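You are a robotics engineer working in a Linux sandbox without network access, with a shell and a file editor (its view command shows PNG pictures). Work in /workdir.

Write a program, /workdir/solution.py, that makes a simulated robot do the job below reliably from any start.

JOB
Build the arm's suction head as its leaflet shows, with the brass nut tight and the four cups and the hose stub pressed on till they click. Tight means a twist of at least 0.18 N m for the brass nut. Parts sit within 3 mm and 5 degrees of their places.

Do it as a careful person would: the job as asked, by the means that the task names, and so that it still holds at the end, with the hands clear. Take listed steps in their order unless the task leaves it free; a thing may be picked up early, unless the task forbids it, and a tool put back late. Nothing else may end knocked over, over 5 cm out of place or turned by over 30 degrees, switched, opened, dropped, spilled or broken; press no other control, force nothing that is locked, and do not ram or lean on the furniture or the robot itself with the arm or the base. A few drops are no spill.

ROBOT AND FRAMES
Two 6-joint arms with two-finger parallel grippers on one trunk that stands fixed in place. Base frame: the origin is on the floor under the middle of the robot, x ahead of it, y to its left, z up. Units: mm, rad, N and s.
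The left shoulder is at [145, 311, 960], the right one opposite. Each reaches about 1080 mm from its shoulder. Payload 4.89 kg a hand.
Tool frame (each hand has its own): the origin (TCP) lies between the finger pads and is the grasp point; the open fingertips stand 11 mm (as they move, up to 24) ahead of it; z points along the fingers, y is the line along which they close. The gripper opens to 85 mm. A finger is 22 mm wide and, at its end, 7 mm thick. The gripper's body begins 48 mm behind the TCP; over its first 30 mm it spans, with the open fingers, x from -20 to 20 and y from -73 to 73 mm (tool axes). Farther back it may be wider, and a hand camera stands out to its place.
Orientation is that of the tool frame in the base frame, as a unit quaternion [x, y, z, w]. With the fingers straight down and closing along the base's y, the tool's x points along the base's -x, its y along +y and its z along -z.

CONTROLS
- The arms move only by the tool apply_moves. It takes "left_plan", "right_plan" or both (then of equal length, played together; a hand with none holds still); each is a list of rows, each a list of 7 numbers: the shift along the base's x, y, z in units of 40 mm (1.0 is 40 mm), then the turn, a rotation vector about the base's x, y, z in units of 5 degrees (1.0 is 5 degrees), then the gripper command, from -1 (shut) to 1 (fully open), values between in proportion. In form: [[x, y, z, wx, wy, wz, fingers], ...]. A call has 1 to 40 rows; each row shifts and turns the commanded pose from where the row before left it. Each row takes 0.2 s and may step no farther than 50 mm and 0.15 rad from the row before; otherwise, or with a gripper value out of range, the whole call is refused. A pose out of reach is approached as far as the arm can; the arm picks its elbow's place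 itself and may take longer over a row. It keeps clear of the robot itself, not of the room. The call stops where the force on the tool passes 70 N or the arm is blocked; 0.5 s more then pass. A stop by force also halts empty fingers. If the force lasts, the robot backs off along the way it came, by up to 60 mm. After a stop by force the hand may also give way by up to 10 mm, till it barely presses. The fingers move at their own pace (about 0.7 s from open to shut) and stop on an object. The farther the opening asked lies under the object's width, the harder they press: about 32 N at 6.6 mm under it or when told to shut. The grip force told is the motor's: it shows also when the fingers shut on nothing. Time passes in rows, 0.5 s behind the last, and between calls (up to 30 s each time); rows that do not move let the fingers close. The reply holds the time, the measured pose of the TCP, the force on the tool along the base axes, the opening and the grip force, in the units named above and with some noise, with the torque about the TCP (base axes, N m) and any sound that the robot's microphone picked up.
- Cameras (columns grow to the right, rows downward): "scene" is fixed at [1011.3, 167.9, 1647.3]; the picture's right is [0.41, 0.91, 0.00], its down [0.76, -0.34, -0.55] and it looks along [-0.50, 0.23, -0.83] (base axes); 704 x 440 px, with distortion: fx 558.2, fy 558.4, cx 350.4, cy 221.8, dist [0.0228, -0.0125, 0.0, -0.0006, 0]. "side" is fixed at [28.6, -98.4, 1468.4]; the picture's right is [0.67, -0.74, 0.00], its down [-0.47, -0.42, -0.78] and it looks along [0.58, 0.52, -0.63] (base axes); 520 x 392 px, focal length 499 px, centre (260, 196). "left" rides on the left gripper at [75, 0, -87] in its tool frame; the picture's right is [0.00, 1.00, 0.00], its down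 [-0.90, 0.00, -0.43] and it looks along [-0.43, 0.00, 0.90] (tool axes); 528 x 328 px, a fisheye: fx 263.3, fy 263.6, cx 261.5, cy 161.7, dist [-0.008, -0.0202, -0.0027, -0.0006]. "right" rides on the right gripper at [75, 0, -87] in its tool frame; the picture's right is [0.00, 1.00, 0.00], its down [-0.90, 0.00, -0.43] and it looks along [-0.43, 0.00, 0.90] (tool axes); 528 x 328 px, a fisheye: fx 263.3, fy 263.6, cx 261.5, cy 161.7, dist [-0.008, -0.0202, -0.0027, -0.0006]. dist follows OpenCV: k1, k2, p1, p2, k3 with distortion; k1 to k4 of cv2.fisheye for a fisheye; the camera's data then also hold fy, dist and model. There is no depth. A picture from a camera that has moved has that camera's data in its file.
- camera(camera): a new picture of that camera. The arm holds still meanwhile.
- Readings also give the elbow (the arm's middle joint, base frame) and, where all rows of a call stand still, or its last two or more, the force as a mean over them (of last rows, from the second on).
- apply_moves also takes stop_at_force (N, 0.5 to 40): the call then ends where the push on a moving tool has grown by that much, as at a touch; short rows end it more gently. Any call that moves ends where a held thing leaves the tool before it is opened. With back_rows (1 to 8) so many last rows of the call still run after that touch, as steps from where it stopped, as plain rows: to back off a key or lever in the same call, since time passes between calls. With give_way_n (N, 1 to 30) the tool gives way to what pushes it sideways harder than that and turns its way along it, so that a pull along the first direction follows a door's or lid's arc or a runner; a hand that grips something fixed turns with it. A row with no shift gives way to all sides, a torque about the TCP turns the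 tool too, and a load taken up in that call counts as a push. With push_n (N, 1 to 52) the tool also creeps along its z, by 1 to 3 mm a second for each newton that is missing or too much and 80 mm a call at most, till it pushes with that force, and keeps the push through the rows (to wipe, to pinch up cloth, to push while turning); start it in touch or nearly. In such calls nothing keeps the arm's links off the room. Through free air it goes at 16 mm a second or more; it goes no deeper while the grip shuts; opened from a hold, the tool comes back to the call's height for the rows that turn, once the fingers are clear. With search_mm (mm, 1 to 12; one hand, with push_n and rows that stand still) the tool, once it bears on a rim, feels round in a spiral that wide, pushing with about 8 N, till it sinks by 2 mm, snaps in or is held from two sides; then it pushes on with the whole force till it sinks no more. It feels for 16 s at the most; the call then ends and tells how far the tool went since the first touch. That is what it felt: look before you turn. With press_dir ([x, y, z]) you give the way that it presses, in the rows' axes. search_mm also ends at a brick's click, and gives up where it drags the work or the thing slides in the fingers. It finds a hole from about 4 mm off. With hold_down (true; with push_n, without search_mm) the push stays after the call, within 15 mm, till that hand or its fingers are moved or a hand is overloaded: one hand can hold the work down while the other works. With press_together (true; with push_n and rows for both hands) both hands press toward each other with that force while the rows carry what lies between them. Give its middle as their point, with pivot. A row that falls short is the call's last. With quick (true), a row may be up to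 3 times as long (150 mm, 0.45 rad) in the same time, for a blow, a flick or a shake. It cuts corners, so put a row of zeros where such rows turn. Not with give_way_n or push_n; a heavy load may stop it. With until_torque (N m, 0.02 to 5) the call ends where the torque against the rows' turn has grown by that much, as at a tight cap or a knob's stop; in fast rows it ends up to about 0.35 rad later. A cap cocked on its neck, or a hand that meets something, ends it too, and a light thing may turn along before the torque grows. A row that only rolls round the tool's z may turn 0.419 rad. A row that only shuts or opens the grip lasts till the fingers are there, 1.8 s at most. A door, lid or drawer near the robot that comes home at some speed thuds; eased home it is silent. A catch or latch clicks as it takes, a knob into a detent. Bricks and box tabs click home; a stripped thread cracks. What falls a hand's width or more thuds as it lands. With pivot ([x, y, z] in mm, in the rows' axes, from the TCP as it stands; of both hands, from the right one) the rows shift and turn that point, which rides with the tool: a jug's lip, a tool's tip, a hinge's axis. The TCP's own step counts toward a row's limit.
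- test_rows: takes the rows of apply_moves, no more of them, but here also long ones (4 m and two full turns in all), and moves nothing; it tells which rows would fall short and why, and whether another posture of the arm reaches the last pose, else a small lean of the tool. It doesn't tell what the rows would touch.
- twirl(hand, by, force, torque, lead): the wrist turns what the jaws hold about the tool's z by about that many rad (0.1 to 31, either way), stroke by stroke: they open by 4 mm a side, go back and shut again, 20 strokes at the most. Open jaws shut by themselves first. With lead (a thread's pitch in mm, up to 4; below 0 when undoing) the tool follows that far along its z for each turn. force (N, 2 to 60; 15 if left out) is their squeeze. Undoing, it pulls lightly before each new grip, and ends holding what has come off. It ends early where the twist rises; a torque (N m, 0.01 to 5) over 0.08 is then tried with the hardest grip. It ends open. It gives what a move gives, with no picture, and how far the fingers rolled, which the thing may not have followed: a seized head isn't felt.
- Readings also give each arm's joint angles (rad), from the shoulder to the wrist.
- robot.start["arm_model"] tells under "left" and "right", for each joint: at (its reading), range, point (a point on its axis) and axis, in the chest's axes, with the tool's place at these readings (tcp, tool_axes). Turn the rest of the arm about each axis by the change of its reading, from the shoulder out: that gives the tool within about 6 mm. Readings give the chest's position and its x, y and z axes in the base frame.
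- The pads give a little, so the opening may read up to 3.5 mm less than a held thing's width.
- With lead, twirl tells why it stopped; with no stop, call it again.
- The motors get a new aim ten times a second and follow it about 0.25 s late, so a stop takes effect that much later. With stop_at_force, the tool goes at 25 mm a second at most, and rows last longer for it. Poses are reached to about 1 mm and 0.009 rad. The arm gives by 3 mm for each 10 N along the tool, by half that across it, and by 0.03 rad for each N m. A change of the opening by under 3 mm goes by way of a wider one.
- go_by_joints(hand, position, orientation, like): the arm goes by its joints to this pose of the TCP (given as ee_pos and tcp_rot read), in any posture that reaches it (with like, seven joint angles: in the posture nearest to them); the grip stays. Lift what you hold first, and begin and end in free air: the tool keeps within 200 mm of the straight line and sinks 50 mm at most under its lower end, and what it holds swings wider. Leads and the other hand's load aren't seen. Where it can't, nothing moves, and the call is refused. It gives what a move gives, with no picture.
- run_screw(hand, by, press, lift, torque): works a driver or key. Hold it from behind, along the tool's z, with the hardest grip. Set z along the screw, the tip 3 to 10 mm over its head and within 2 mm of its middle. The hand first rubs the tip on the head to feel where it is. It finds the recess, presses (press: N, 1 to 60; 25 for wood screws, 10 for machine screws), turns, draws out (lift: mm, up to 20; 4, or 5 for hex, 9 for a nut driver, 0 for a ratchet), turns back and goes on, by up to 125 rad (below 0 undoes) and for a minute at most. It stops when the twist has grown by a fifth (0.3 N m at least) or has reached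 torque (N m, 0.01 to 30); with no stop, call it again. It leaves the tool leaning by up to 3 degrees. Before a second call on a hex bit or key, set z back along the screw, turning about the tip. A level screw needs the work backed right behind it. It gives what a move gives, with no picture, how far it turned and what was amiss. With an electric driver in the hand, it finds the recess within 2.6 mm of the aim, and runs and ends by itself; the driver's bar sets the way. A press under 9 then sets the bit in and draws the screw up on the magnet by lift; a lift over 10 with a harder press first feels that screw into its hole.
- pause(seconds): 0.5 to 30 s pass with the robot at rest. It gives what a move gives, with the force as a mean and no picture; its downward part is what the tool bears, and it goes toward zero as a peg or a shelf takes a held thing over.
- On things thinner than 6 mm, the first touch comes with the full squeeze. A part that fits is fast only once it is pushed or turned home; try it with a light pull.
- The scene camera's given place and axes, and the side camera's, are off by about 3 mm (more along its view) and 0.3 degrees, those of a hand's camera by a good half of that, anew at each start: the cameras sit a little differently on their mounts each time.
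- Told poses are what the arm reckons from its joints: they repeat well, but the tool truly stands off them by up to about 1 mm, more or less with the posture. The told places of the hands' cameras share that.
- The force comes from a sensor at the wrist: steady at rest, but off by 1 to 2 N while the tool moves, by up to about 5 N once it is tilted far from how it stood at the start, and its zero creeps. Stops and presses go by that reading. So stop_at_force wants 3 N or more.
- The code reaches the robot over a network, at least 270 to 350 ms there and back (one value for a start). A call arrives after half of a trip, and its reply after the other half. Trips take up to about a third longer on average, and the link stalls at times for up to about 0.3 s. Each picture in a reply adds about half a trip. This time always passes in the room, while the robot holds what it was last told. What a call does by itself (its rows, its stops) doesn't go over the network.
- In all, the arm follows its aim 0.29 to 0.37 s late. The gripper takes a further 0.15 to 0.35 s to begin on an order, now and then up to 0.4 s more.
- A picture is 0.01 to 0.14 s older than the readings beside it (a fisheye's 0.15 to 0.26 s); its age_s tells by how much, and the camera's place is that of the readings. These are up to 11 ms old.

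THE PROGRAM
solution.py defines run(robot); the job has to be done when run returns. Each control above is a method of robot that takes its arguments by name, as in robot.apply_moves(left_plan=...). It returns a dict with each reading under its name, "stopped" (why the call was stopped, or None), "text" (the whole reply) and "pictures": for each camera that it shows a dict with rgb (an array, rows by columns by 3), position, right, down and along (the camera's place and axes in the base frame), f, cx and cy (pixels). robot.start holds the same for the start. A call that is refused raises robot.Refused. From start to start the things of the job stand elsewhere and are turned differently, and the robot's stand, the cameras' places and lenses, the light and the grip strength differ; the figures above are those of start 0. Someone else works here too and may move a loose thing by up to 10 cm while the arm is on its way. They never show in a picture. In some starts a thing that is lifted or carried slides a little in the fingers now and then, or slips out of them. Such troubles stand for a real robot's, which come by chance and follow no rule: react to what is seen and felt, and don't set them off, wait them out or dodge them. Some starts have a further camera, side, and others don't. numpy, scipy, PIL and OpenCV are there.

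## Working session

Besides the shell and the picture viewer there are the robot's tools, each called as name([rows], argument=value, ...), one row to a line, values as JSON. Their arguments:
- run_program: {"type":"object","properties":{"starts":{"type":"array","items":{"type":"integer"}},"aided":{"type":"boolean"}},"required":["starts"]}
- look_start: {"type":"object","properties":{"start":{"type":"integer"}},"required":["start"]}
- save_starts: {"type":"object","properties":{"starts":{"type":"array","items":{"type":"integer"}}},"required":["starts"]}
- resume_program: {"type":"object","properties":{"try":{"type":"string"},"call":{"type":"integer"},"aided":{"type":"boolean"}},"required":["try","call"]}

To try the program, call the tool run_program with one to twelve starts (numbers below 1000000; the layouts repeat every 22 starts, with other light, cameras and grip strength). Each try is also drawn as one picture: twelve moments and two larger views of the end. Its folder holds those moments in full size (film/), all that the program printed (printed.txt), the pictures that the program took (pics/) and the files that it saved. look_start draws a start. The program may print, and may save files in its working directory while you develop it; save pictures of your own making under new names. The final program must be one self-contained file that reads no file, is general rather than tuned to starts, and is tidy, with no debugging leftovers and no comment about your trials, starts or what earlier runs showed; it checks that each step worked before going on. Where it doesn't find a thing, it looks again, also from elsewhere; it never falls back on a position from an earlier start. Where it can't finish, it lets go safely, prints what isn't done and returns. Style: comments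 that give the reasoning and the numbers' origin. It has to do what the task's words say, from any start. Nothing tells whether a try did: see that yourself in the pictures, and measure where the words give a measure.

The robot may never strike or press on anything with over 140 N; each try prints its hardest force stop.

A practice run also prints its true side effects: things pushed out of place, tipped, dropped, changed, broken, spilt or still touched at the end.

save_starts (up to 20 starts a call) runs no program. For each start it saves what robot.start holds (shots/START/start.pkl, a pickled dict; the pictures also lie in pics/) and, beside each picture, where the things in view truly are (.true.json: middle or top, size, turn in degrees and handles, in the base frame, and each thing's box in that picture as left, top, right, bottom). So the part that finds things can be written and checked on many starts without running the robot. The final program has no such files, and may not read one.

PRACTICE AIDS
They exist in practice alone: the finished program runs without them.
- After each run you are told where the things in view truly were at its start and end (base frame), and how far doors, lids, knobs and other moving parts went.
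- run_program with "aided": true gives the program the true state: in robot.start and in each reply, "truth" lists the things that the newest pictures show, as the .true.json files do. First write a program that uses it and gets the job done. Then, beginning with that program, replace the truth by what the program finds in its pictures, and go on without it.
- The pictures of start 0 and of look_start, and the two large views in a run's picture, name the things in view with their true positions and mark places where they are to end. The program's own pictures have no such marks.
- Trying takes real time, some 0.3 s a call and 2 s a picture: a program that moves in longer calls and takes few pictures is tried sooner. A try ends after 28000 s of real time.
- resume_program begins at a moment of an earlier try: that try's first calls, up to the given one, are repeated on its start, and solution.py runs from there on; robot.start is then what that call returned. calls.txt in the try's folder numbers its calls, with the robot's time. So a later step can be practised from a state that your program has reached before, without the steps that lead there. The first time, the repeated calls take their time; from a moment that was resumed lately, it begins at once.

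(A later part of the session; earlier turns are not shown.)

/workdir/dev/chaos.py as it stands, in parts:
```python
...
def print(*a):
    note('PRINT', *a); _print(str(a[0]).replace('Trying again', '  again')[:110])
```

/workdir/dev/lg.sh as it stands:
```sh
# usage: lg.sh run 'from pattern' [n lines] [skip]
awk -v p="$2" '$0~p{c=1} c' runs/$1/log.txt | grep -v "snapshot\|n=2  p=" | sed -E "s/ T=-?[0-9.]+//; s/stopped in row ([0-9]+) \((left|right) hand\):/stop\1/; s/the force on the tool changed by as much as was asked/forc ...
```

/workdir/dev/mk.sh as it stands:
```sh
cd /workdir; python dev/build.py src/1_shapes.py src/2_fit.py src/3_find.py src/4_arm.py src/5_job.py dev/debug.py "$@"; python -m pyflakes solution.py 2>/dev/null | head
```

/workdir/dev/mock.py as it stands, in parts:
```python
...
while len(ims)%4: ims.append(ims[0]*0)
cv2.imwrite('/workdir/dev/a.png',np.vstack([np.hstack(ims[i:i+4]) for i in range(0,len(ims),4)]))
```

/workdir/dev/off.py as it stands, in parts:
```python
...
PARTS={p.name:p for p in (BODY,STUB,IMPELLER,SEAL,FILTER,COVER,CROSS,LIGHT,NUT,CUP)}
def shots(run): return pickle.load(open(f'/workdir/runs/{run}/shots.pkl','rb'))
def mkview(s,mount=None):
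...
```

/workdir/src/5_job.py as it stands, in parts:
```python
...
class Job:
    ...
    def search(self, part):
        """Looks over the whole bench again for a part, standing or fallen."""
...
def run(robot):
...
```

```bash
cd /workdir; sh dev/mk.sh; tail -3 solution.py; grep -c "DROPPED" solution.py; cp -r src src_v4
```

```text
        LOG.append(traceback.format_exc()); _print(LOG[-1])
    open('log.txt', 'w').write('\n'.join(LOG) + '\n')
    pickle.dump(SHOTS, open('shots.pkl', 'wb'))
0
```

run_program(starts=[0,2,7,9,10,11,12,14,15,16], aided=true)

```text
start 0: the program ran to its end; ended at 519 s after 270 calls; force stops 0; side effects: none; picture: runs/032_start0/film.png
truly, at the start (base frame, mm): head body middle [522.0, 460.0, 787.0], turned 92.0 degrees; impeller middle [703.0, 461.0, 754.0], turned 33.0 degrees; pleated filter middle [791.0, 464.0, 752.0], turned -141.0 degrees; seal ring middle [413.0, 452.0, 744.0], turned 1.0 degrees; filter cover middle [685.0, 586.0, 754.0], turned 51.0 degrees; nozzle cross middle [316.0, 596.0, 750.0], turned -95.0 degrees; light ring middle [629.0, 352.0, 745.0], turned 165.0 degrees; brass nut middle [787.0, 375.0, 747.0], turned 80.0 degrees; suction cup middle [495.0, 351.0, 754.0], turned 9.0 degrees; suction cup middle [324.0, 381.0, 754.0], turned -80.0 degrees; suction cup middle [758.0, 593.0, 754.0], turned -58.0 degrees; suction cup middle [576.0, 577.0, 754.0], turned -73.0 degrees; hose stub middle [796.0, 663.0, 764.0], turned -29.0 degrees
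truly, at the end (base frame, mm): head body middle [533.0, 459.0, 787.0], turned 56.0 degrees; impeller middle [524.0, 448.0, 764.0], turned 65.0 degrees; pleated filter middle [525.0, 448.0, 790.0], turned -175.0 degrees; seal ring middle [525.0, 448.0, 774.0], turned -29.0 degrees; filter cover middle [525.0, 448.0, 792.0], turned 15.0 degrees; nozzle cross middle [525.0, 448.0, 816.0], turned -124.0 degrees; light ring middle [525.0, 448.0, 819.0], turned 176.0 degrees; brass nut middle [525.0, 448.0, 833.0], turned 56.0 degrees; suction cup middle [490.0, 472.0, 828.0], turned -70.0 degrees; suction cup middle [549.0, 484.0, 828.0], turned 14.0 degrees; suction cup middle [561.0, 424.0, 828.0], turned -144.0 degrees; suction cup middle [501.0, 413.0, 828.0], turned 5.0 degrees; hose stub middle [558.0, 496.0, 774.0], turned -94.0 degrees
Trying again: the left arm was stopped in row 10 (left hand): the held thing left the tool; the commanded pose is now the measured one.
The suction head is built.

start 2: the program ran to its end; ended at 542 s after 276 calls; force stops 0; side effects: none; picture: runs/032_start2/film.png
truly, at the start (base frame, mm): head body middle [793.0, -41.0, 787.0], turned 53.0 degrees; impeller middle [700.0, 63.0, 754.0], turned 48.0 degrees; pleated filter middle [929.0, -77.0, 752.0], turned 8.0 degrees; seal ring middle [441.0, -69.0, 744.0], turned 123.0 degrees; filter cover middle [709.0, 169.0, 754.0], turned 131.0 degrees; nozzle cross middle [555.0, 149.0, 750.0], turned 51.0 degrees; light ring middle [625.0, -209.0, 745.0], turned 89.0 degrees; brass nut middle [673.0, -65.0, 747.0], turned 111.0 degrees; suction cup middle [741.0, -197.0, 754.0], turned -27.0 degrees; suction cup middle [621.0, -26.0, 754.0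], turned -152.0 degrees; suction cup middle [618.0, 213.0, 754.0], turned -165.0 degrees; suction cup middle [874.0, -210.0, 754.0], turned 74.0 degrees; hose stub middle [765.0, 141.0, 764.0], turned 128.0 degrees; suction head leaflet middle [928.0, 196.0, 873.0], turned -46.0 degrees; yellow heat sink middle [856.0, -293.0, 748.0], turned -45.0 degrees; blue driver module middle [897.0, -334.0, 751.0], turned -45.0 degrees
truly, at the end (base frame, mm): head body middle [798.0, -42.0, 787.0], turned 46.0 degrees; impeller middle [788.0, -51.0, 764.0], turned 58.0 degrees; pleated filter middle [788.0, -51.0, 790.0], turned -58.0 degrees; seal ring middle [788.0, -51.0, 774.0], turned 152.0 degrees; filter cover middle [789.0, -51.0, 792.0], turned 124.0 degrees; nozzle cross middle [789.0, -51.0, 816.0], turned 46.0 degrees; light ring middle [789.0, -51.0, 819.0], turned 17.0 degrees; brass nut middle [788.0, -51.0, 833.0], turned 132.0 degrees; suction cup middle [820.0, -81.0, 828.0], turned -116.0 degrees; suction cup middle [759.0, -82.0, 828.0], turned -53.0 degrees; suction cup middle [758.0, -21.0, 828.0], turned 106.0 degrees; suction cup middle [818.0, -20.0, 828.0], turned 165.0 degrees; hose stub middle [829.0, -10.0, 774.0], turned -96.0 degrees
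The suction head is built.

start 7: the program ran to its end; ended at 544 s after 271 calls; force stops 0; side effects: none; picture: runs/032_start7/film.png
truly, at the start (base frame, mm): head body middle [661.0, 449.0, 787.0], turned -138.0 degrees; impeller middle [633.0, 176.0, 754.0], turned -34.0 degrees; pleated filter middle [867.0, 431.0, 752.0], turned -82.0 degrees; seal ring middle [656.0, 255.0, 744.0], turned 84.0 degrees; filter cover middle [420.0, 219.0, 754.0], turned 0.0 degrees; nozzle cross middle [475.0, 521.0, 750.0], turned -15.0 degrees; light ring middle [827.0, 351.0, 745.0], turned 15.0 degrees; brass nut middle [546.0, 360.0, 747.0], turned 47.0 degrees; suction cup middle [803.0, 460.0, 754.0], turned -170.0 degrees; suction cup middle [405.0, 412.0, 754.0], turned 129.0 degrees; suction cup middle [585.0, 296.0, 754.0], turned 6.0 degrees; suction cup middle [642.0, 317.0, 754.0], turned 178.0 degrees; hose stub middle [723.0, 283.0, 764.0], turned 19.0 degrees; suction head leaflet middle [614.0, 699.0, 873.0], turned 0.0 degrees
truly, at the end (base frame, mm): head body middle [662.0, 450.0, 787.0], turned -143.0 degrees; impeller middle [672.0, 459.0, 764.0], turned -21.0 degrees; pleated filter middle [672.0, 459.0, 790.0], turned -90.0 degrees; seal ring middle [672.0, 459.0, 774.0], turned 21.0 degrees; filter cover middle [672.0, 458.0, 792.0], turned -8.0 degrees; nozzle cross middle [672.0, 459.0, 816.0], turned -52.0 degrees; light ring middle [672.0, 459.0, 819.0], turned 38.0 degrees; brass nut middle [672.0, 459.0, 833.0], turned 63.0 degrees; suction cup middle [706.0, 485.0, 828.0], turned -79.0 degrees; suction cup middle [646.0, 492.0, 828.0], turned 131.0 degrees; suction cup middle [638.0, 432.0, 828.0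], turned 73.0 degrees; suction cup middle [698.0, 425.0, 828.0], turned 87.0 degrees; hose stub middle [626.0, 423.0, 774.0], turned 11.0 degrees; suction head leaflet middle [614.0, 699.0, 873.0], turned 0.0 degrees
The suction head is built.

start 9: the program ran to its end; ended at 555 s after 293 calls; force stops 0; side effects: none; picture: runs/032_start9/film.png
truly, at the start (base frame, mm): head body middle [791.0, -78.0, 787.0], turned 153.0 degrees; impeller middle [763.0, -223.0, 754.0], turned 97.0 degrees; pleated filter middle [606.0, -72.0, 752.0], turned 138.0 degrees; seal ring middle [470.0, 50.0, 744.0], turned 136.0 degrees; filter cover middle [723.0, 56.0, 754.0], turned -102.0 degrees; nozzle cross middle [618.0, 235.0, 750.0], turned -178.0 degrees; light ring middle [699.0, -280.0, 745.0], turned -25.0 degrees; brass nut middle [828.0, 57.0, 747.0], turned 127.0 degrees; suction cup middle [647.0, -175.0, 754.0], turned -138.0 degrees; suction cup middle [565.0, -27.0, 754.0], turned -165.0 degrees; suction cup middle [508.0, -87.0, 754.0], turned -178.0 degrees; suction cup middle [618.0, 44.0, 754.0], turned -44.0 degrees; hose stub middle [951.0, -53.0, 764.0], turned 112.0 degrees; suction head leaflet middle [924.0, 195.0, 873.0], turned -45.0 degrees
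truly, at the end (base frame, mm): head body middle [798.0, -71.0, 787.0], turned 126.0 degrees; impeller middle [806.0, -82.0, 764.0], turned 81.0 degrees; pleated filter middle [806.0, -82.0, 790.0], turned 115.0 degrees; seal ring middle [806.0, -83.0, 774.0], turned 95.0 degrees; filter cover middle [805.0, -82.0, 792.0], turned -126.0 degrees; nozzle cross middle [806.0, -82.0, 816.0], turned 127.0 degrees; light ring middle [806.0, -82.0, 819.0], turned -53.0 degrees; brass nut middle [806.0, -82.0, 833.0], turned 149.0 degrees; suction cup middle [840.0, -56.0, 828.0], turned 170.0 degrees; suction cup middle [780.0, -47.0, 828.0], turned 105.0 degrees; suction cup middle [831.0, -116.0, 828.0], turned -149.0 degrees; suction cup middle [771.0, -107.0, 828.0], turned 38.0 degrees; hose stub middle [771.0, -35.0, 774.0], turned 149.0 degrees
The suction head is built.

start 10: the program ran to its end; ended at 338 s after 152 calls; force stops 0; side effects: none; picture: runs/032_start10/film.png
truly, at the start (base frame, mm): head body middle [606.0, 471.0, 787.0], turned 87.0 degrees; impeller middle [479.0, 602.0, 754.0], turned -57.0 degrees; pleated filter middle [831.0, 601.0, 752.0], turned 130.0 degrees; seal ring middle [370.0, 399.0, 744.0], turned -7.0 degrees; filter cover middle [744.0, 367.0, 754.0], turned -126.0 degrees; nozzle cross middle [474.0, 460.0, 750.0], turned 94.0 degrees; light ring middle [750.0, 597.0, 745.0], turned -125.0 degrees; brass nut middle [858.0, 665.0, 747.0], turned -8.0 degrees; suction cup middle [546.0, 361.0, 754.0], turned -148.0 degrees; suction cup middle [774.0, 478.0, 754.0], turned 173.0 degrees; suction cup middle [421.0, 330.0, 754.0], turned -110.0 degrees; suction cup middle [579.0, 616.0, 754.0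], turned 128.0 degrees; hose stub middle [818.0, 387.0, 764.0], turned 86.0 degrees
truly, at the end (base frame, mm): head body middle [605.0, 471.0, 787.0], turned 87.0 degrees; impeller middle [604.0, 458.0, 764.0], turned -24.0 degrees; pleated filter middle [831.0, 601.0, 752.0], turned 130.0 degrees; seal ring middle [606.0, 462.0, 776.0], turned 5.0 degrees; filter cover middle [744.0, 367.0, 754.0], turned -126.0 degrees; nozzle cross middle [474.0, 461.0, 750.0], turned 91.0 degrees; light ring middle [750.0, 597.0, 745.0], turned -125.0 degrees; brass nut middle [858.0, 665.0, 747.0], turned -8.0 degrees; suction cup middle [546.0, 361.0, 754.0], turned -148.0 degrees; suction cup middle [774.0, 478.0, 754.0], turned 173.0 degrees; suction cup middle [421.0, 330.0, 754.0], turned -110.0 degrees; suction cup middle [579.0, 616.0, 754.0], turned 128.0 degrees; hose stub middle [608.0, 515.0, 774.0], turned 75.0 degrees
Trying again: the left arm was stopped in row 10 (left hand): the held thing left the tool; the commanded pose is now the measured one.
Trying again: the seal ring does not sit right.
Trying again: the seal ring is nowhere to be seen.
Trying again: the seal ring is nowhere to be seen.
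Trying again: the seal ring is nowhere to be seen.
Giving up: the seal ring is nowhere to be seen. Not done: seal ring, pleated filter, filter cover, nozzle cross, light ring, brass nut, suction cup, suction cup, suction cup, suction cup.

start 11: the program ran to its end; ended at 569 s after 298 calls; force stops 0; side effects: none; picture: runs/032_start11/film.png
truly, at the start (base frame, mm): head body middle [713.0, -310.0, 787.0], turned -112.0 degrees; impeller middle [818.0, -187.0, 754.0], turned -149.0 degrees; pleated filter middle [931.0, -44.0, 752.0], turned 141.0 degrees; seal ring middle [459.0, 51.0, 744.0], turned -23.0 degrees; filter cover middle [771.0, -23.0, 754.0], turned 1.0 degrees; nozzle cross middle [635.0, 129.0, 750.0], turned -45.0 degrees; light ring middle [765.0, 138.0, 745.0], turned 136.0 degrees; brass nut middle [617.0, -195.0, 747.0], turned -59.0 degrees; suction cup middle [557.0, 45.0, 754.0], turned 98.0 degrees; suction cup middle [869.0, -130.0, 754.0], turned 42.0 degrees; suction cup middle [687.0, 14.0, 754.0], turned -87.0 degrees; suction cup middle [929.0, -118.0, 754.0], turned -134.0 degrees; hose stub middle [838.0, 77.0, 764.0], turned 60.0 degrees; yellow heat sink middle [856.0, -293.0, 748.0], turned -45.0 degrees; blue driver module middle [897.0, -334.0, 751.0], turned -45.0 degrees; red heat sink middle [906.0, -242.0, 748.0], turned -45.0 degrees
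truly, at the end (base frame, mm): head body middle [712.0, -306.0, 787.0], turned -120.0 degrees; impeller middle [718.0, -295.0, 764.0], turned -111.0 degrees; pleated filter middle [718.0, -295.0, 790.0], turned -141.0 degrees; seal ring middle [719.0, -295.0, 774.0], turned -24.0 degrees; filter cover middle [718.0, -295.0, 792.0], turned -20.0 degrees; nozzle cross middle [719.0, -295.0, 816.0], turned -27.0 degrees; light ring middle [719.0, -296.0, 819.0], turned 153.0 degrees; brass nut middle [718.0, -295.0, 833.0], turned -37.0 degrees; suction cup middle [739.0, -257.0, 828.0], turned 25.0 degrees; suction cup middle [699.0, -333.0, 828.0], turned 127.0 degrees; suction cup middle [681.0, -275.0, 828.0], turned -63.0 degrees; suction cup middle [757.0, -315.0, 828.0], turned 62.0 degrees; hose stub middle [690.0, -345.0, 774.0], turned 38.0 degrees
The suction head is built.

start 12: the program ran to its end; ended at 493 s after 255 calls; force stops 0; side effects: none; picture: runs/032_start12/film.png
truly, at the start (base frame, mm): head body middle [677.0, 556.0, 787.0], turned -96.0 degrees; impeller middle [482.0, 446.0, 754.0], turned 62.0 degrees; pleated filter middle [478.0, 574.0, 752.0], turned -113.0 degrees; seal ring middle [368.0, 427.0, 744.0], turned -128.0 degrees; filter cover middle [568.0, 407.0, 754.0], turned -179.0 degrees; nozzle cross middle [374.0, 614.0, 750.0], turned -101.0 degrees; light ring middle [793.0, 602.0, 745.0], turned 113.0 degrees; brass nut middle [718.0, 395.0, 747.0], turned -60.0 degrees; suction cup middle [770.0, 358.0, 754.0], turned 134.0 degrees; suction cup middle [616.0, 288.0, 754.0], turned -48.0 degrees; suction cup middle [631.0, 431.0, 754.0], turned -115.0 degrees; suction cup middle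 [542.0, 616.0, 754.0], turned -21.0 degrees; hose stub middle [782.0, 520.0, 764.0], turned 68.0 degrees; suction head leaflet middle [712.0, 779.0, 873.0], turned 1.0 degrees
truly, at the end (base frame, mm): head body middle [621.0, 544.0, 787.0], turned -106.0 degrees; impeller middle [625.0, 556.0, 764.0], turned 98.0 degrees; pleated filter middle [625.0, 557.0, 790.0], turned -121.0 degrees; seal ring middle [625.0, 557.0, 774.0], turned -133.0 degrees; filter cover middle [624.0, 556.0, 792.0], turned -158.0 degrees; nozzle cross middle [625.0, 557.0, 816.0], turned -105.0 degrees; light ring middle [625.0, 557.0, 819.0], turned 105.0 degrees; brass nut middle [625.0, 557.0, 833.0], turned -49.0 degrees; suction cup middle [666.0, 546.0, 828.0], turned 44.0 degrees; suction cup middle [614.0, 515.0, 828.0], turned 42.0 degrees; suction cup middle [583.0, 568.0, 828.0], turned -69.0 degrees; suction cup middle [636.0, 598.0, 828.0], turned -82.0 degrees; hose stub middle [609.0, 501.0, 774.0], turned 38.0 degrees
The suction head is built.

start 14: the program ran to its end; ended at 894 s after 265 calls; force stops 0; side effects: none; picture: runs/032_start14/film.png
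truly, at the start (base frame, mm): head body middle [788.0, -45.0, 787.0], turned 21.0 degrees; impeller middle [591.0, -56.0, 754.0], turned -18.0 degrees; pleated filter middle [708.0, -136.0, 752.0], turned 64.0 degrees; seal ring middle [849.0, 88.0, 744.0], turned 12.0 degrees; filter cover middle [724.0, 79.0, 754.0], turned -107.0 degrees; nozzle cross middle [657.0, 201.0, 750.0], turned -167.0 degrees; light ring middle [878.0, -139.0, 745.0], turned 53.0 degrees; brass nut middle [949.0, -7.0, 747.0], turned 89.0 degrees; suction cup middle [800.0, 154.0, 754.0], turned -150.0 degrees; suction cup middle [654.0, -192.0, 754.0], turned -20.0 degrees; suction cup middle [899.0, -74.0, 754.0], turned -65.0 degrees; suction cup middle [661.0, -76.0, 754.0], turned -85.0 degrees; hose stub middle [1015.0, -36.0, 764.0], turned -53.0 degrees; yellow heat sink middle [891.0, -258.0, 748.0], turned -45.0 degrees
truly, at the end (base frame, mm): head body middle [734.0, -47.0, 787.0], turned 17.0 degrees; impeller middle [591.0, -56.0, 754.0], turned -18.0 degrees; pleated filter middle [708.0, -136.0, 752.0], turned 64.0 degrees; seal ring middle [849.0, 88.0, 744.0], turned 12.0 degrees; filter cover middle [724.0, 79.0, 754.0], turned -107.0 degrees; nozzle cross middle [657.0, 201.0, 750.0], turned -167.0 degrees; light ring middle [878.0, -139.0, 745.0], turned 53.0 degrees; brass nut middle [949.0, -7.0, 747.0], turned 89.0 degrees; suction cup middle [800.0, 154.0, 754.0], turned -150.0 degrees; suction cup middle [654.0, -192.0, 754.0], turned -20.0 degrees; suction cup middle [899.0, -74.0, 754.0], turned -65.0 degrees; suction cup middle [661.0, -76.0, 754.0], turned -85.0 degrees; hose stub middle [1015.0, -36.0, 764.0], turned -53.0 degrees
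Trying again: the hose stub could not be found.
Trying again: the hose stub could not be found.
Trying again: the hose stub could not be found.
Trying again: the hose stub could not be found.
Trying again: the hose stub could not be found.
Giving up: the hose stub could not be found. Not done: hose stub, impeller, seal ring, pleated filter, filter cover, nozzle cross, light ring, brass nut, suction cup, suction cup, suction cup, suction cup.

start 15: the program ran to its end; ended at 630 s after 317 calls; force stops 0; side effects: none; picture: runs/032_start15/film.png
truly, at the start (base frame, mm): head body middle [865.0, -38.0, 787.0], turned -44.0 degrees; impeller middle [1019.0, -63.0, 754.0], turned -152.0 degrees; pleated filter middle [854.0, -248.0, 752.0], turned 164.0 degrees; seal ring middle [584.0, 122.0, 744.0], turned -23.0 degrees; filter cover middle [637.0, -3.0, 754.0], turned 3.0 degrees; nozzle cross middle [783.0, 172.0, 750.0], turned 172.0 degrees; light ring middle [992.0, 41.0, 745.0], turned -46.0 degrees; brass nut middle [763.0, 12.0, 747.0], turned 162.0 degrees; suction cup middle [861.0, 73.0, 754.0], turned -12.0 degrees; suction cup middle [722.0, -107.0, 754.0], turned 13.0 degrees; suction cup middle [622.0, 231.0, 754.0], turned -1.0 degrees; suction cup middle [812.0, 48.0, 754.0], turned -61.0 degrees; hose stub middle [847.0, -137.0, 764.0], turned 76.0 degrees; yellow heat sink middle [962.0, -258.0, 748.0], turned -45.0 degrees
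truly, at the end (base frame, mm): head body middle [696.0, 60.0, 787.0], turned -87.0 degrees; impeller middle [695.0, 74.0, 764.0], turned -65.0 degrees; pleated filter middle [695.0, 74.0, 790.0], turned 158.0 degrees; seal ring middle [695.0, 74.0, 774.0], turned -26.0 degrees; filter cover middle [695.0, 74.0, 792.0], turned -39.0 degrees; nozzle cross middle [696.0, 73.0, 816.0], turned -177.0 degrees; light ring middle [696.0, 73.0, 819.0], turned -27.0 degrees; brass nut middle [696.0, 74.0, 833.0], turned 177.0 degrees; suction cup middle [739.0, 75.0, 828.0], turned -69.0 degrees; suction cup middle [698.0, 30.0, 828.0], turned 105.0 degrees; suction cup middle [694.0, 116.0, 828.0], turned -20.0 degrees; suction cup middle [653.0, 71.0, 828.0], turned -74.0 degrees; hose stub middle [698.0, 16.0, 774.0], turned 154.0 degrees
The suction head is built.

start 16: the program ran to its end; ended at 585 s after 330 calls; force stops 0; side effects: none; picture: runs/032_start16/film.png
truly, at the start (base frame, mm): head body middle [771.0, -59.0, 787.0], turned -44.0 degrees; impeller middle [523.0, -53.0, 754.0], turned -143.0 degrees; pleated filter middle [836.0, 0.0, 752.0], turned 54.0 degrees; seal ring middle [600.0, 233.0, 744.0], turned -160.0 degrees; filter cover middle [599.0, -156.0, 754.0], turned -96.0 degrees; nozzle cross middle [660.0, 43.0, 750.0], turned -169.0 degrees; light ring middle [713.0, -223.0, 745.0], turned -6.0 degrees; brass nut middle [824.0, 108.0, 747.0], turned -174.0 degrees; suction cup middle [896.0, -59.0, 754.0], turned -19.0 degrees; suction cup middle [770.0, -174.0, 754.0], turned -91.0 degrees; suction cup middle [487.0, 21.0, 754.0], turned 24.0 degrees; suction cup middle [902.0, -174.0, 754.0], turned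 -55.0 degrees; hose stub middle [970.0, -63.0, 764.0], turned 177.0 degrees; suction head leaflet middle [924.0, 197.0, 873.0], turned -45.0 degrees; yellow heat sink middle [856.0, -293.0, 748.0], turned -45.0 degrees; blue driver module middle [897.0, -334.0, 751.0], turned -45.0 degrees
truly, at the end (base frame, mm): head body middle [772.0, -60.0, 787.0], turned -60.0 degrees; impeller middle [766.0, -49.0, 764.0], turned -132.0 degrees; pleated filter middle [766.0, -49.0, 790.0], turned 38.0 degrees; seal ring middle [765.0, -48.0, 774.0], turned -168.0 degrees; filter cover middle [766.0, -49.0, 792.0], turned -98.0 degrees; nozzle cross middle [766.0, -49.0, 816.0], turned 121.0 degrees; light ring middle [766.0, -49.0, 819.0], turned -30.0 degrees; brass nut middle [766.0, -49.0, 833.0], turned -95.0 degrees; suction cup middle [802.0, -27.0, 828.0], turned 96.0 degrees; suction cup middle [729.0, -71.0, 828.0], turned -143.0 degrees; suction cup middle [743.0, -12.0, 828.0], turned 33.0 degrees; suction cup middle [788.0, -86.0, 828.0], turned -145.0 degrees; hose stub middle [795.0, -99.0, 774.0], turned -146.0 degrees
Trying again: the impeller is no longer where it was seen.
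Trying again: the filter cover has slid in the fingers.
Trying again: the light ring does not sit right.
The suction head is built.
```

```bash
cd /workdir; sh dev/lg.sh 032_start10 "===== seal" 75 | grep -v "seen seal.*share 0.[0-4]" | cut -c1-170; echo; sh dev/lg.sh 032_start14 "===== hose" 22
```

```text
 ===== seal ring
 plan seal ring left 30.0 room 15.0 distance 306.94
#50 t=97 l n=8 p=[374.5, 422.4, 879.7] y=173 F=[1.1, 0.5, -1.3] w=20.0 
#51 shot 20 left 
 seen seal ring 0 0.62 [371.08 397.88 740. ] share 0.79/144
#52 t=99 l n=5 p=[379.0, 424.2, 783.8] y=173 F=[0.7, 0.8, -0.2] w=20.0 
#53 shot 21 left 
 close [370.97 397.66 740. ] share 0.93/95
#54 t=101 l n=2 {saf: 5} p=[380.0, 423.8, 768.3] y=173 F=[0.6, 1.1, 0.1] w=20.0 
#56 shot 22 left 
 gripped [373.53 396.75 740. ] share 0.81/59
 room -5.95
#57 t=107 l n=15 p=[492.2, 453.1, 885.6] y=174 F=[-0.1, 0.5, 0.1] w=0.0 stop10 the held thing left the tool
 PRINT Trying again: the left arm was stop10 the held thing left the tool; the commanded pose is now the measured one.
#59 t=110 l n=3 p=[490.8, 453.1, 883.5] y=175 F=[1.2, 0.8, -1.1] w=12.0 
#60 t=112 l n=3 p=[490.8, 453.1, 883.5] y=175 F=[1.3, 0.7, -0.9] w=12.0 
#61 shot 23 left 
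 head [606.28 457.11 740. ] yaw 86.7 share 0.28/136
 find head [605.16 457.25 740.00] [604.41 457.97 740. ] yaw -0.9 share 0.42/91
 find head [565.16 339.25 740. ] [569.08 352.97 740. ] yaw 80.8 share 0.15/232
 find head [565.16 533.25 740. ] [586.37 534.37 740. ] yaw 121.8 share 0.19/237
 find head [521.16 413.25 740. ] [520.28 423.82 740. ] yaw 157.9 share 0.17/193
#62 t=122 l n=9 p=[633.3, 467.4, 929.9] y=-162 F=[-0.2, 0.3, 0.5] w=12.0 
#63 shot 24 left 
 head [605.41 457.22 740. ] yaw 86.7 share 0.80/240
 placed [605.51 457.26 770.03] yaw 86.7 share 0.06/144 [0.1 0.04 0.03] higher [605.82 457.25 776.07] yaw 86.7 tilt 0.1 share 0.10/144
#64 t=127 l n=17 p=[583.6, 479.5, 930.1] y=-47 F=[0.1, 0.0, 0.0] w=12.0 
#65 shot 25 left 
 head [605.33 457.32 740. ] yaw 86.7 share 0.76/246
 placed [605.27 457.86 770.06] yaw 86.7 tilt 0.1 share 0.08/144 [-0.06 0.54 0.06] higher [605.23 458.34 774.59] yaw 86.7 tilt 0.2 share 0.17/144
#66 t=135 l n=31 p=[600.4, 427.4, 930.4] y=84 F=[0.1, 0.4, 0.7] w=12.0 
#67 shot 26 left 
 head [605.08 457.19 740. ] yaw 86.6 share 0.80/246
 placed [605.17 457.2 769.98] yaw 86.6 share 0.15/144 [ 0.09 0.01 -0.02] higher [605.25 457.25 771.45] yaw 86.6 tilt 0.1 share 0.12/144
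 plan seal ring left 30.0 room 8.21 distance 426.7
#68 t=138 l n=8 p=[513.1, 421.7, 881.0] y=91 F=[0.4, -0.2, 0.9] w=20.0 
#69 shot 27 left 
 seen seal ring 0 0.78 [434.03 422.12 740. ] share 0.62/155
 plan seal ring left 30.0 room 9.66 distance 374.03
#70 t=145 l n=26 p=[405.3, 423.8, 881.2] y=-83 F=[-0.5, 1.0, 0.3] w=20.0 
#71 shot 28 left 
 seen seal ring 0 0.5 [435.9 423.27 740. ] share 0.75/142
#72 t=147 l n=5 p=[406.9, 426.1, 784.2] y=-82 F=[-0.7, 1.1, 0.6] w=20.0 
#73 shot 29 left 
 close [435.71 423.6 740. ] share 0.91/94
#74 t=149 l n=2 {saf: 5} p=[407.4, 427.1, 769.2] y=-82 F=[-1.2, 1.4, 0.9] w=20.0 
#76 shot 30 left 
 gripped [437.67 425.71 740. ] share 0.48/66
 room -3.82
#77 t=155 l n=12 p=[577.9, 464.9, 883.9] y=-93 F=[-1.4, 0.7, -0.2] w=5.1 
#78 shot 31 left ['seal ring [604.0, 459.0, 865.0] 3.0 t8']
 held [605.04 457.84 855.17] yaw -10.9 tilt 0.2 share 0.52/66 [0.29 1.66 0. ]
 head [605.23 457.21 740. ] yaw 86.9 share 0.63/147
#79 t=160 l n=8 {saf: 8} p=[578.2, 466.5, 813.9] y=-93 F=[-0.2, 1.0, 0.1] w=5.1 
#80 shot 32 left ['seal ring [605.0, 461.0, 795.0] 3.0 t8']
 held [605.8 459.49 785.07] yaw -10.9 tilt 0.2 share 0.48/62 [0.66 1.48 0. ]
 head [605.04 457.31 740. ] yaw 86.7 share 0.89/61
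 shift [-0.12 -0.65 -0. ] turn 0.0 tilt 0.32
#81 t=161 l n=1 p=[578.1, 466.5, 813.9] y=-93 F=[-0.5, 1.1, 0.1] w=5.1 
#82 t=163 l n=3 {saf: 6.0} p=[577.9, 466.3, 800.4] y=-93 F=[-0.7, 0.5, 0.6] w=5.6 stop3 force
 gap 1.59
#84 t=167 l n=5 p=[577.8, 466.0, 881.7] y=-93 F=[-0.8, 1.0, -0.5] w=12.0 
#85 shot 33 left 
 head [605.31 457.33 740. ] yaw 87.2 share 0.58/146
 placed [605.14 457. 770.01] yaw 87.2 tilt 0.1 share 0.23/109 [-0.17 -0.33 0.01] higher [605.1 456.94 776.02] yaw 87.2 tilt 0.1 share 0.27/106
#86 t=171 l n=14 p=[632.3, 468.4, 929.5] y=-162 F=[-0.6, -0.1, -0.3] w=12.0 
#87 shot 34 left 
 head [605.28 457.15 740. ] yaw 86.8 share 0.79/241
 placed [605.12 456.37 769.88] yaw 86.8 tilt 0.1 share 0.25/144 [-0.16 -0.78 -0.12] higher [605. 455.81 771.22] yaw 86.8 tilt 0.1 share 0.32/144
#88 t=176 l n=17 p=[584.2, 480.1, 929.6] y=-48 F=[0.3, 0.3, -0.1] w=12.0 
#89 shot 35 left 
 head [605.34 457.03 740. ] yaw 86.8 share 0.76/247
 placed [605.12 456.51 769.94] yaw 86.8 tilt 0.1 share 0.23/144 [-0.22 -0.52 -0.06] higher [604.88 456.26 771.39] yaw 86.8 tilt 0.1 share 0.26/144
#90 t=184 l n=31 p=[601.4, 428.2, 929.8] y=84 F=[-0.6, 1.3, 0.0] w=12.0 
#91 shot 36 left 

 ===== hose stub
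 plan hose stub right 35.0 room 15.0 distance 1030.39
#19 t=45 r n=12 p=[1011.2, -41.4, 880.6] y=38 F=[-1.2, -2.0, -1.5] w=35.6 
#20 shot 9 right 
 seen hose stub 0 0.32 [1032.53 -99.49 740. ] share 0.29/28
 seen hose stub 0 0.31 [1054.03 -165.7 740. ] share 0.18/102
 seen hose stub 95 0.38 [1035.5 -106.04 754.39] yaw -122.5 tilt 95.0 share 0.28/96
 seen hose stub 95 0.38 [1051.77 -63.13 754.39] yaw 75.0 tilt 95.0 share 0.24/91
 seen hose stub 0 0.32 [1032.53 -99.49 740. ] share 0.29/28
 seen hose stub 95 0.31 [1011.96 -91.04 754.39] yaw 134.8 tilt 95.0 share 0.31/91
 seen hose stub 95 0.31 [1047.78 -121.84 754.39] yaw -42.3 tilt 95.0 share 0.40/156
 seen hose stub 95 0.38 [914.5 -2.94 754.39] yaw -59.5 tilt 95.0 share 0.25/91
 seen hose stub 95 0.38 [889.55 36.81 754.39] yaw 119.5 tilt 95.0 share 0.28/155
 seen hose stub 95 0.35 [1038.08 -149.08 754.39] yaw 147.4 tilt 95.0 share 0.35/92
 seen hose stub 95 0.35 [1063.65 -179.41 754.39] yaw -51.9 tilt 95.0 share 0.22/156
 seen hose stub 0 0.31 [1054.03 -165.7 740. ] share 0.18/102
#21 t=53 r n=25 p=[886.4, -91.2, 929.6] y=-166 F=[0.3, -0.3, -0.3] w=35.6 
#22 shot 10 right 
 seen hose stub 0 0.49 [1015.07 -35.75 740. ] share 0.77/104
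 plan hose stub right 35.0 room 15.0 distance 1029.61
#23 t=59 r n=24 p=[1009.2, -41.1, 881.7] y=38 F=[-0.8, -2.2, -1.3] w=35.6 
#24 shot 11 right 
```

```bash
cd /workdir; cat > dev/show2.py <<'EOF'
# usage: show2.py run:idx[:full] ...
import pickle,sys,cv2,numpy as np
ims=[]
for a in sys.argv[1:]:
    run,i,*full=a.split(':'); s=pickle.load(open(f'/workdir/runs/{run}/shots.pkl','rb'))[int(i)]
    im=(255*(s['rgb'][:,:,::-1]/255.)**0.7).astype(np.uint8)
    im=cv2.resize(im,(528,328)) if full else cv2.resize(im[110:274,130:394],None,fx=2,fy=2,interpolation=cv2.INTER_CUBIC)
    im=im.copy(); cv2.putText(im,f"{run[-7:]} {i}",(5,20),0,0.6,(0,255,255),1); ims.append(im)
while len(ims)%3: ims.append(ims[0]*0)
cv2.imwrite('/workdir/dev/a.png',np.vstack([np.hstack(ims[i:i+3]) for i in range(0,len(ims),3)]))
EOF
python dev/show2.py 032_start10:29 032_start10:30 032_start10:31 032_start10:34 032_start14:9:f 032_start14:10:f
```

```text
(no output)
```

View /workdir/dev/a.png

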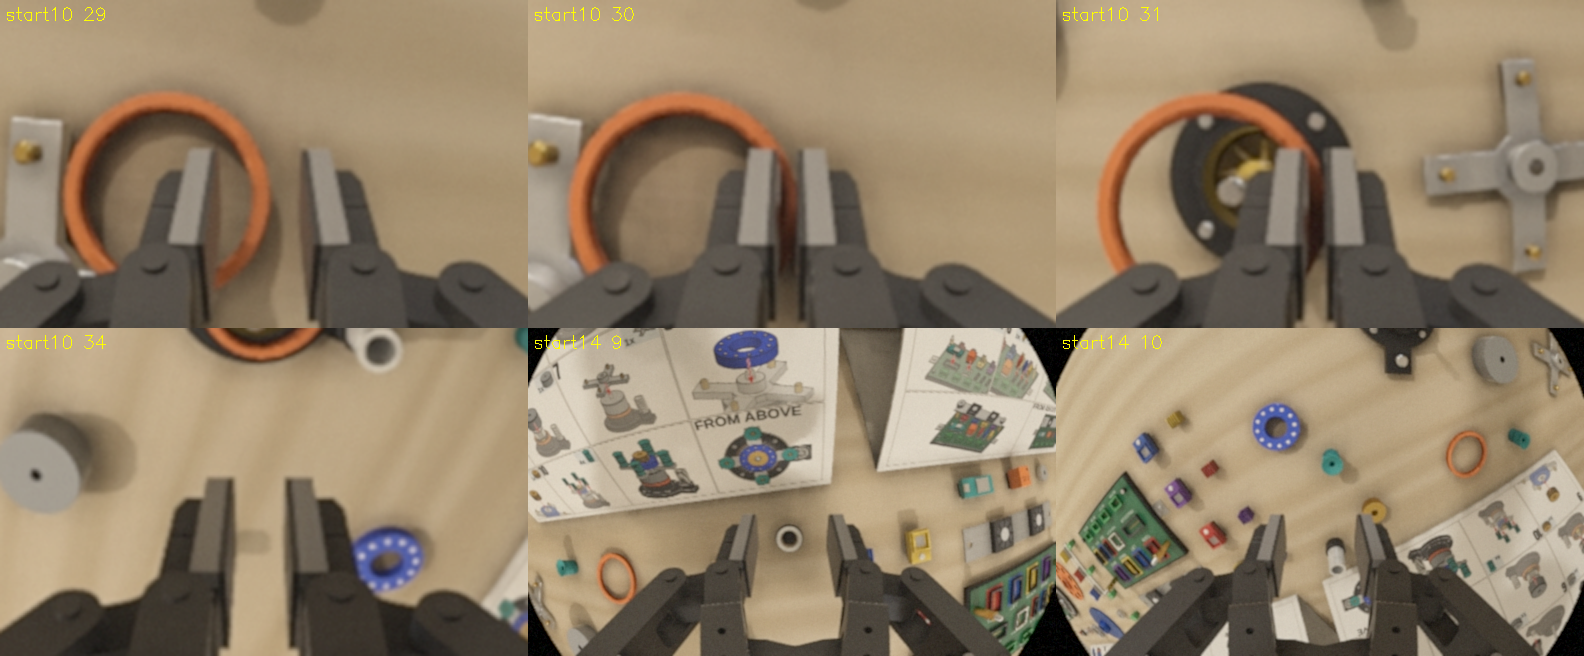

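```bash
cd /workdir; for r in runs/030* runs/031* runs/032*; do awk '/===== seal/{c=1} /===== pleated/{c=0} c' $r/log.txt | python -c "
import sys,re,numpy as np
o=[];
for l in sys.stdin:
    m=re.search(r'(close|gripped|held|head|placed) \[ *([-\d.]+) +([-\d.]+).*?share ([\d.]+)',l)
    if m:
        p=np.array([float(m[2]),float(m[3])])
        if m[1]=='close': c=p
        if m[1]=='gripped': o.append('| g %.1f/%s'%(np.linalg.norm(p-c),m[4]))
        if m[1]=='held': o.append('h%s %.1f'%(m[4],np.linalg.norm([float(x) for x in l.split('[')[-1].strip(' ]\n').split()])))
        if m[1]=='placed': o.append('P'+m[4])
    m=re.search(r'saf|stop_at_force.: 8.*w=([\d.]+)',l)
    if m and m[1]: o.append('w'+m[1])
    m=re.search(r\"\['seal ring .* (t\d+)\",l)
    if m: o.append(m[1])
    m=re.search(r'gap ([-\d.]+)',l)
    if m: o.append('gap'+m[1])
print('$r'[5:],' '.join(o)[:150])
"; done; sh dev/lg.sh 032_start16 "===== light" 45 | grep -v "seen\|plan" | cut -c1-200
```

```text
030_start1 | g 1.9/0.62 t2 h0.52 0.2 t2 h0.54 0.9 gap2.07 P0.85
030_start13 | g 1.8/0.67 t3 t6 h0.65 0.9 | g 3.9/0.91 t0 h0.71 0.1 t0 h0.59 0.2 gap10.55 gap2.5 P0.60
030_start18 | g 4.1/0.58 t2 h0.56 0.8 t2 h0.75 0.4 gap0.18 P0.67
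030_start3 | g 1.2/0.71 t1 h0.52 0.5 t1 h0.63 0.5 gap2.02 P0.88
030_start4 | g 1.9/0.66 t1 h0.54 0.2 t1 h0.50 0.1 gap2.23 P0.79
030_start5 | g 2.1/0.72 t2 h0.62 0.3 t2 h0.70 0.1 gap1.95 P0.75
030_start6 | g 2.3/0.85 t1 h0.77 0.1 t1 h0.58 0.4 gap0.03 P0.80
030_start8 | g 2.0/0.84 t1 h0.58 0.1 t1 h0.58 0.3 gap1.77 P0.79
031_start22 | g 1.1/0.85 t2 h0.65 0.2 w4.4 t1 h0.81 0.1 gap1.65 P0.61
031_start24 | g 2.0/0.91 | g 2.4/0.83 t180 h0.88 0.2 t150 t179 h0.58 0.4 w4.0 t179 h0.65 0.0 gap10.13 gap2.23 P0.94
031_start26 | g 1.6/0.88 t0 h0.72 0.1 w4.3 t1 h0.83 0.1 gap0.87 P0.95
031_start30 | g 3.7/0.81 | g 2.7/0.72 P0.23 P0.15 P0.23 P0.22 | g 2.8/0.84 t0 h0.79 0.2 w4.5 t0 h0.67 0.3 gap10.19 gap1.61 P0.55
031_start33 | g 1.6/0.64 t2 h0.54 0.9 w4.4 t2 h0.61 0.6 gap1.91 P0.86
031_start37 | g 1.8/0.73 t1 h0.78 0.8 w4.0 t1 h0.72 0.3 gap10.17 gap1.57 P0.57
032_start0 | g 1.7/0.95 t0 h0.73 0.1 w4.8 t0 h0.70 0.2 gap1.89 P0.97
032_start10 | g 2.7/0.81 P0.06 P0.08 P0.15 | g 2.9/0.48 t8 h0.52 1.7 w5.1 t8 h0.48 1.6 gap1.59 P0.23 P0.25 P0.23 P0.31 P0.26 P0.23 P0.28 P0.15
032_start11 | g 2.4/0.75 t1 h0.61 0.2 w4.4 t1 h0.70 0.1 gap1.25 P0.78
032_start12 | g 1.5/0.90 t1 h0.69 0.1 w4.0 t1 h0.55 0.1 gap1.31 P0.83
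032_start14 
032_start15 | g 1.1/0.75 t1 h0.63 0.0 w4.4 t1 h0.70 0.1 gap10.51 gap2.04 P0.89
032_start16 | g 3.2/0.91 t0 h0.83 0.1 w4.9 t0 h0.83 0.1 gap1.58 P0.79
032_start2 | g 2.4/0.77 t0 h0.76 0.3 w4.8 t1 h0.77 0.0 gap1.87 P0.90
032_start7 | g 2.3/0.74 t1 h0.56 0.3 w4.9 t1 h0.63 0.4 gap2.38 P0.80
032_start9 | g 2.2/0.79 t1 h0.60 0.2 w4.0 t1 h0.69 0.1 gap0.46 P0.92
 ===== light ring
#151 t=254 r n=7 p=[708.1, -224.1, 879.4] y=-158 F=[0.2, -0.3, -0.3] w=65.5 
#152 shot 57 right 
 lamps 0.37
#153 t=256 r n=5 p=[713.7, -223.0, 782.5] y=-158 F=[-0.1, -0.1, 0.6] w=65.5 
#154 shot 58 right 
 close [ 713.34 -222.38 740. ] yaw -5.8 share 0.85/163
#155 t=258 r n=3 {saf: 5} p=[713.6, -222.7, 763.3] y=-158 F=[0.1, -0.1, -0.2] w=65.5 
#157 shot 59 right 
 gripped [ 713.44 -222.25 740. ] yaw -5.8 share 0.72/164
 room 3.8
#158 t=265 r n=13 p=[761.0, -51.0, 879.7] y=-165 F=[-0.1, -0.4, -0.5] w=49.3 
#159 shot 60 right ['light ring [760.0, -51.0, 862.0] -18.0 t0']
 held [760.73 -49.96 856.22] yaw -13.0 tilt 0.1 share 0.64/162 [-0.12 -0.03 0. ]
 head [762.41 -49.2 740. ] yaw -42.4 share 0.89/89
#160 t=267 r n=4 {saf: 8} p=[763.2, -49.8, 857.5] y=-165 F=[0.2, -0.3, 0.1] w=49.3 
#161 shot 61 right ['light ring [762.0, -50.0, 840.0] -18.0 t0']
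 held [762.72 -48.92 834. ] yaw -13.1 share 0.71/161 [0.11 0.09 0. ]
 head [762.06 -49.23 740. ] yaw -42.6 share 0.78/100
 shift [-0.69 -0.34 -0. ] turn 0.47 tilt 0.14
#162 t=269 r n=1 p=[762.2, -49.7, 857.6] y=-164 F=[0.6, -0.2, -0.5] w=49.3 
#163 t=271 r n=4 {saf: 6.0} p=[762.0, -49.8, 836.9] y=-164 F=[0.3, -0.5, 1.3] w=49.3 stop4 force
 gap -0.6
#165 t=274 r n=4 p=[761.8, -50.7, 880.0] y=-164 F=[0.2, -0.3, -0.7] w=58.3 
#166 shot 62 right 
 head [761.73 -49.71 740. ] yaw -42.7 share 0.84/158
 placed [761.45 -49.41 814.09] yaw -42.7 tilt 0.1 share 0.80/140 [-0.29 0.3 0.09] higher [761.02 -49.52 815.21] yaw -42.7 tilt 0.3 share 0.83/140
 PRINT Trying again: the light ring does not sit right.
#167 t=276 r n=3 p=[761.8, -50.7, 880.0] y=-164 F=[0.3, -0.6, -0.9] w=58.3 
#168 shot 63 right 
 head [761.74 -49.67 740. ] yaw -42.7 share 0.84/158
 placed [761.45 -49.4 814.11] yaw -42.7 tilt 0.1 share 0.81/140 [-0.29 0.27 0.11] higher [761.03 -49.51 815.22] yaw -42.7 tilt 0.3 share 0.84/140
#169 t=279 r n=3 p=[762.6, -49.4, 879.7] y=-165 F=[-0.1, -0.4, -0.2] w=58.3 
#170 t=280 r n=3 p=[761.6, -49.4, 856.6] y=-165 F=[0.5, -0.1, -0.2] w=58.3 
#171 shot 64 right 
 close [761.39 -49.2 814.11] yaw 12.3 share 0.82/141
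#172 t=282 r n=3 {saf: 5} p=[761.6, -49.4, 837.6] y=-165 F=[-0.2, 0.0, 0.1] w=58.3 
#174 shot 65 right 
 gripped [761.68 -48.88 814.11] yaw 12.3 share 0.74/136
#175 t=286 r n=1 p=[761.6, -49.4, 838.7] y=-160 F=[0.3, 0.0, -0.6] w=49.3 
#176 t=288 r n=1 {saf: 6.0} p=[761.8, -49.4, 837.3] y=-160 F=[-0.3, -0.1, 0.7] w=49.3 stop1 force
 gap -0.29
#178 t=291 r n=4 p=[761.6, -49.0, 879.7] y=-160 F=[0.0, -0.4, -0.2] w=58.3 
```

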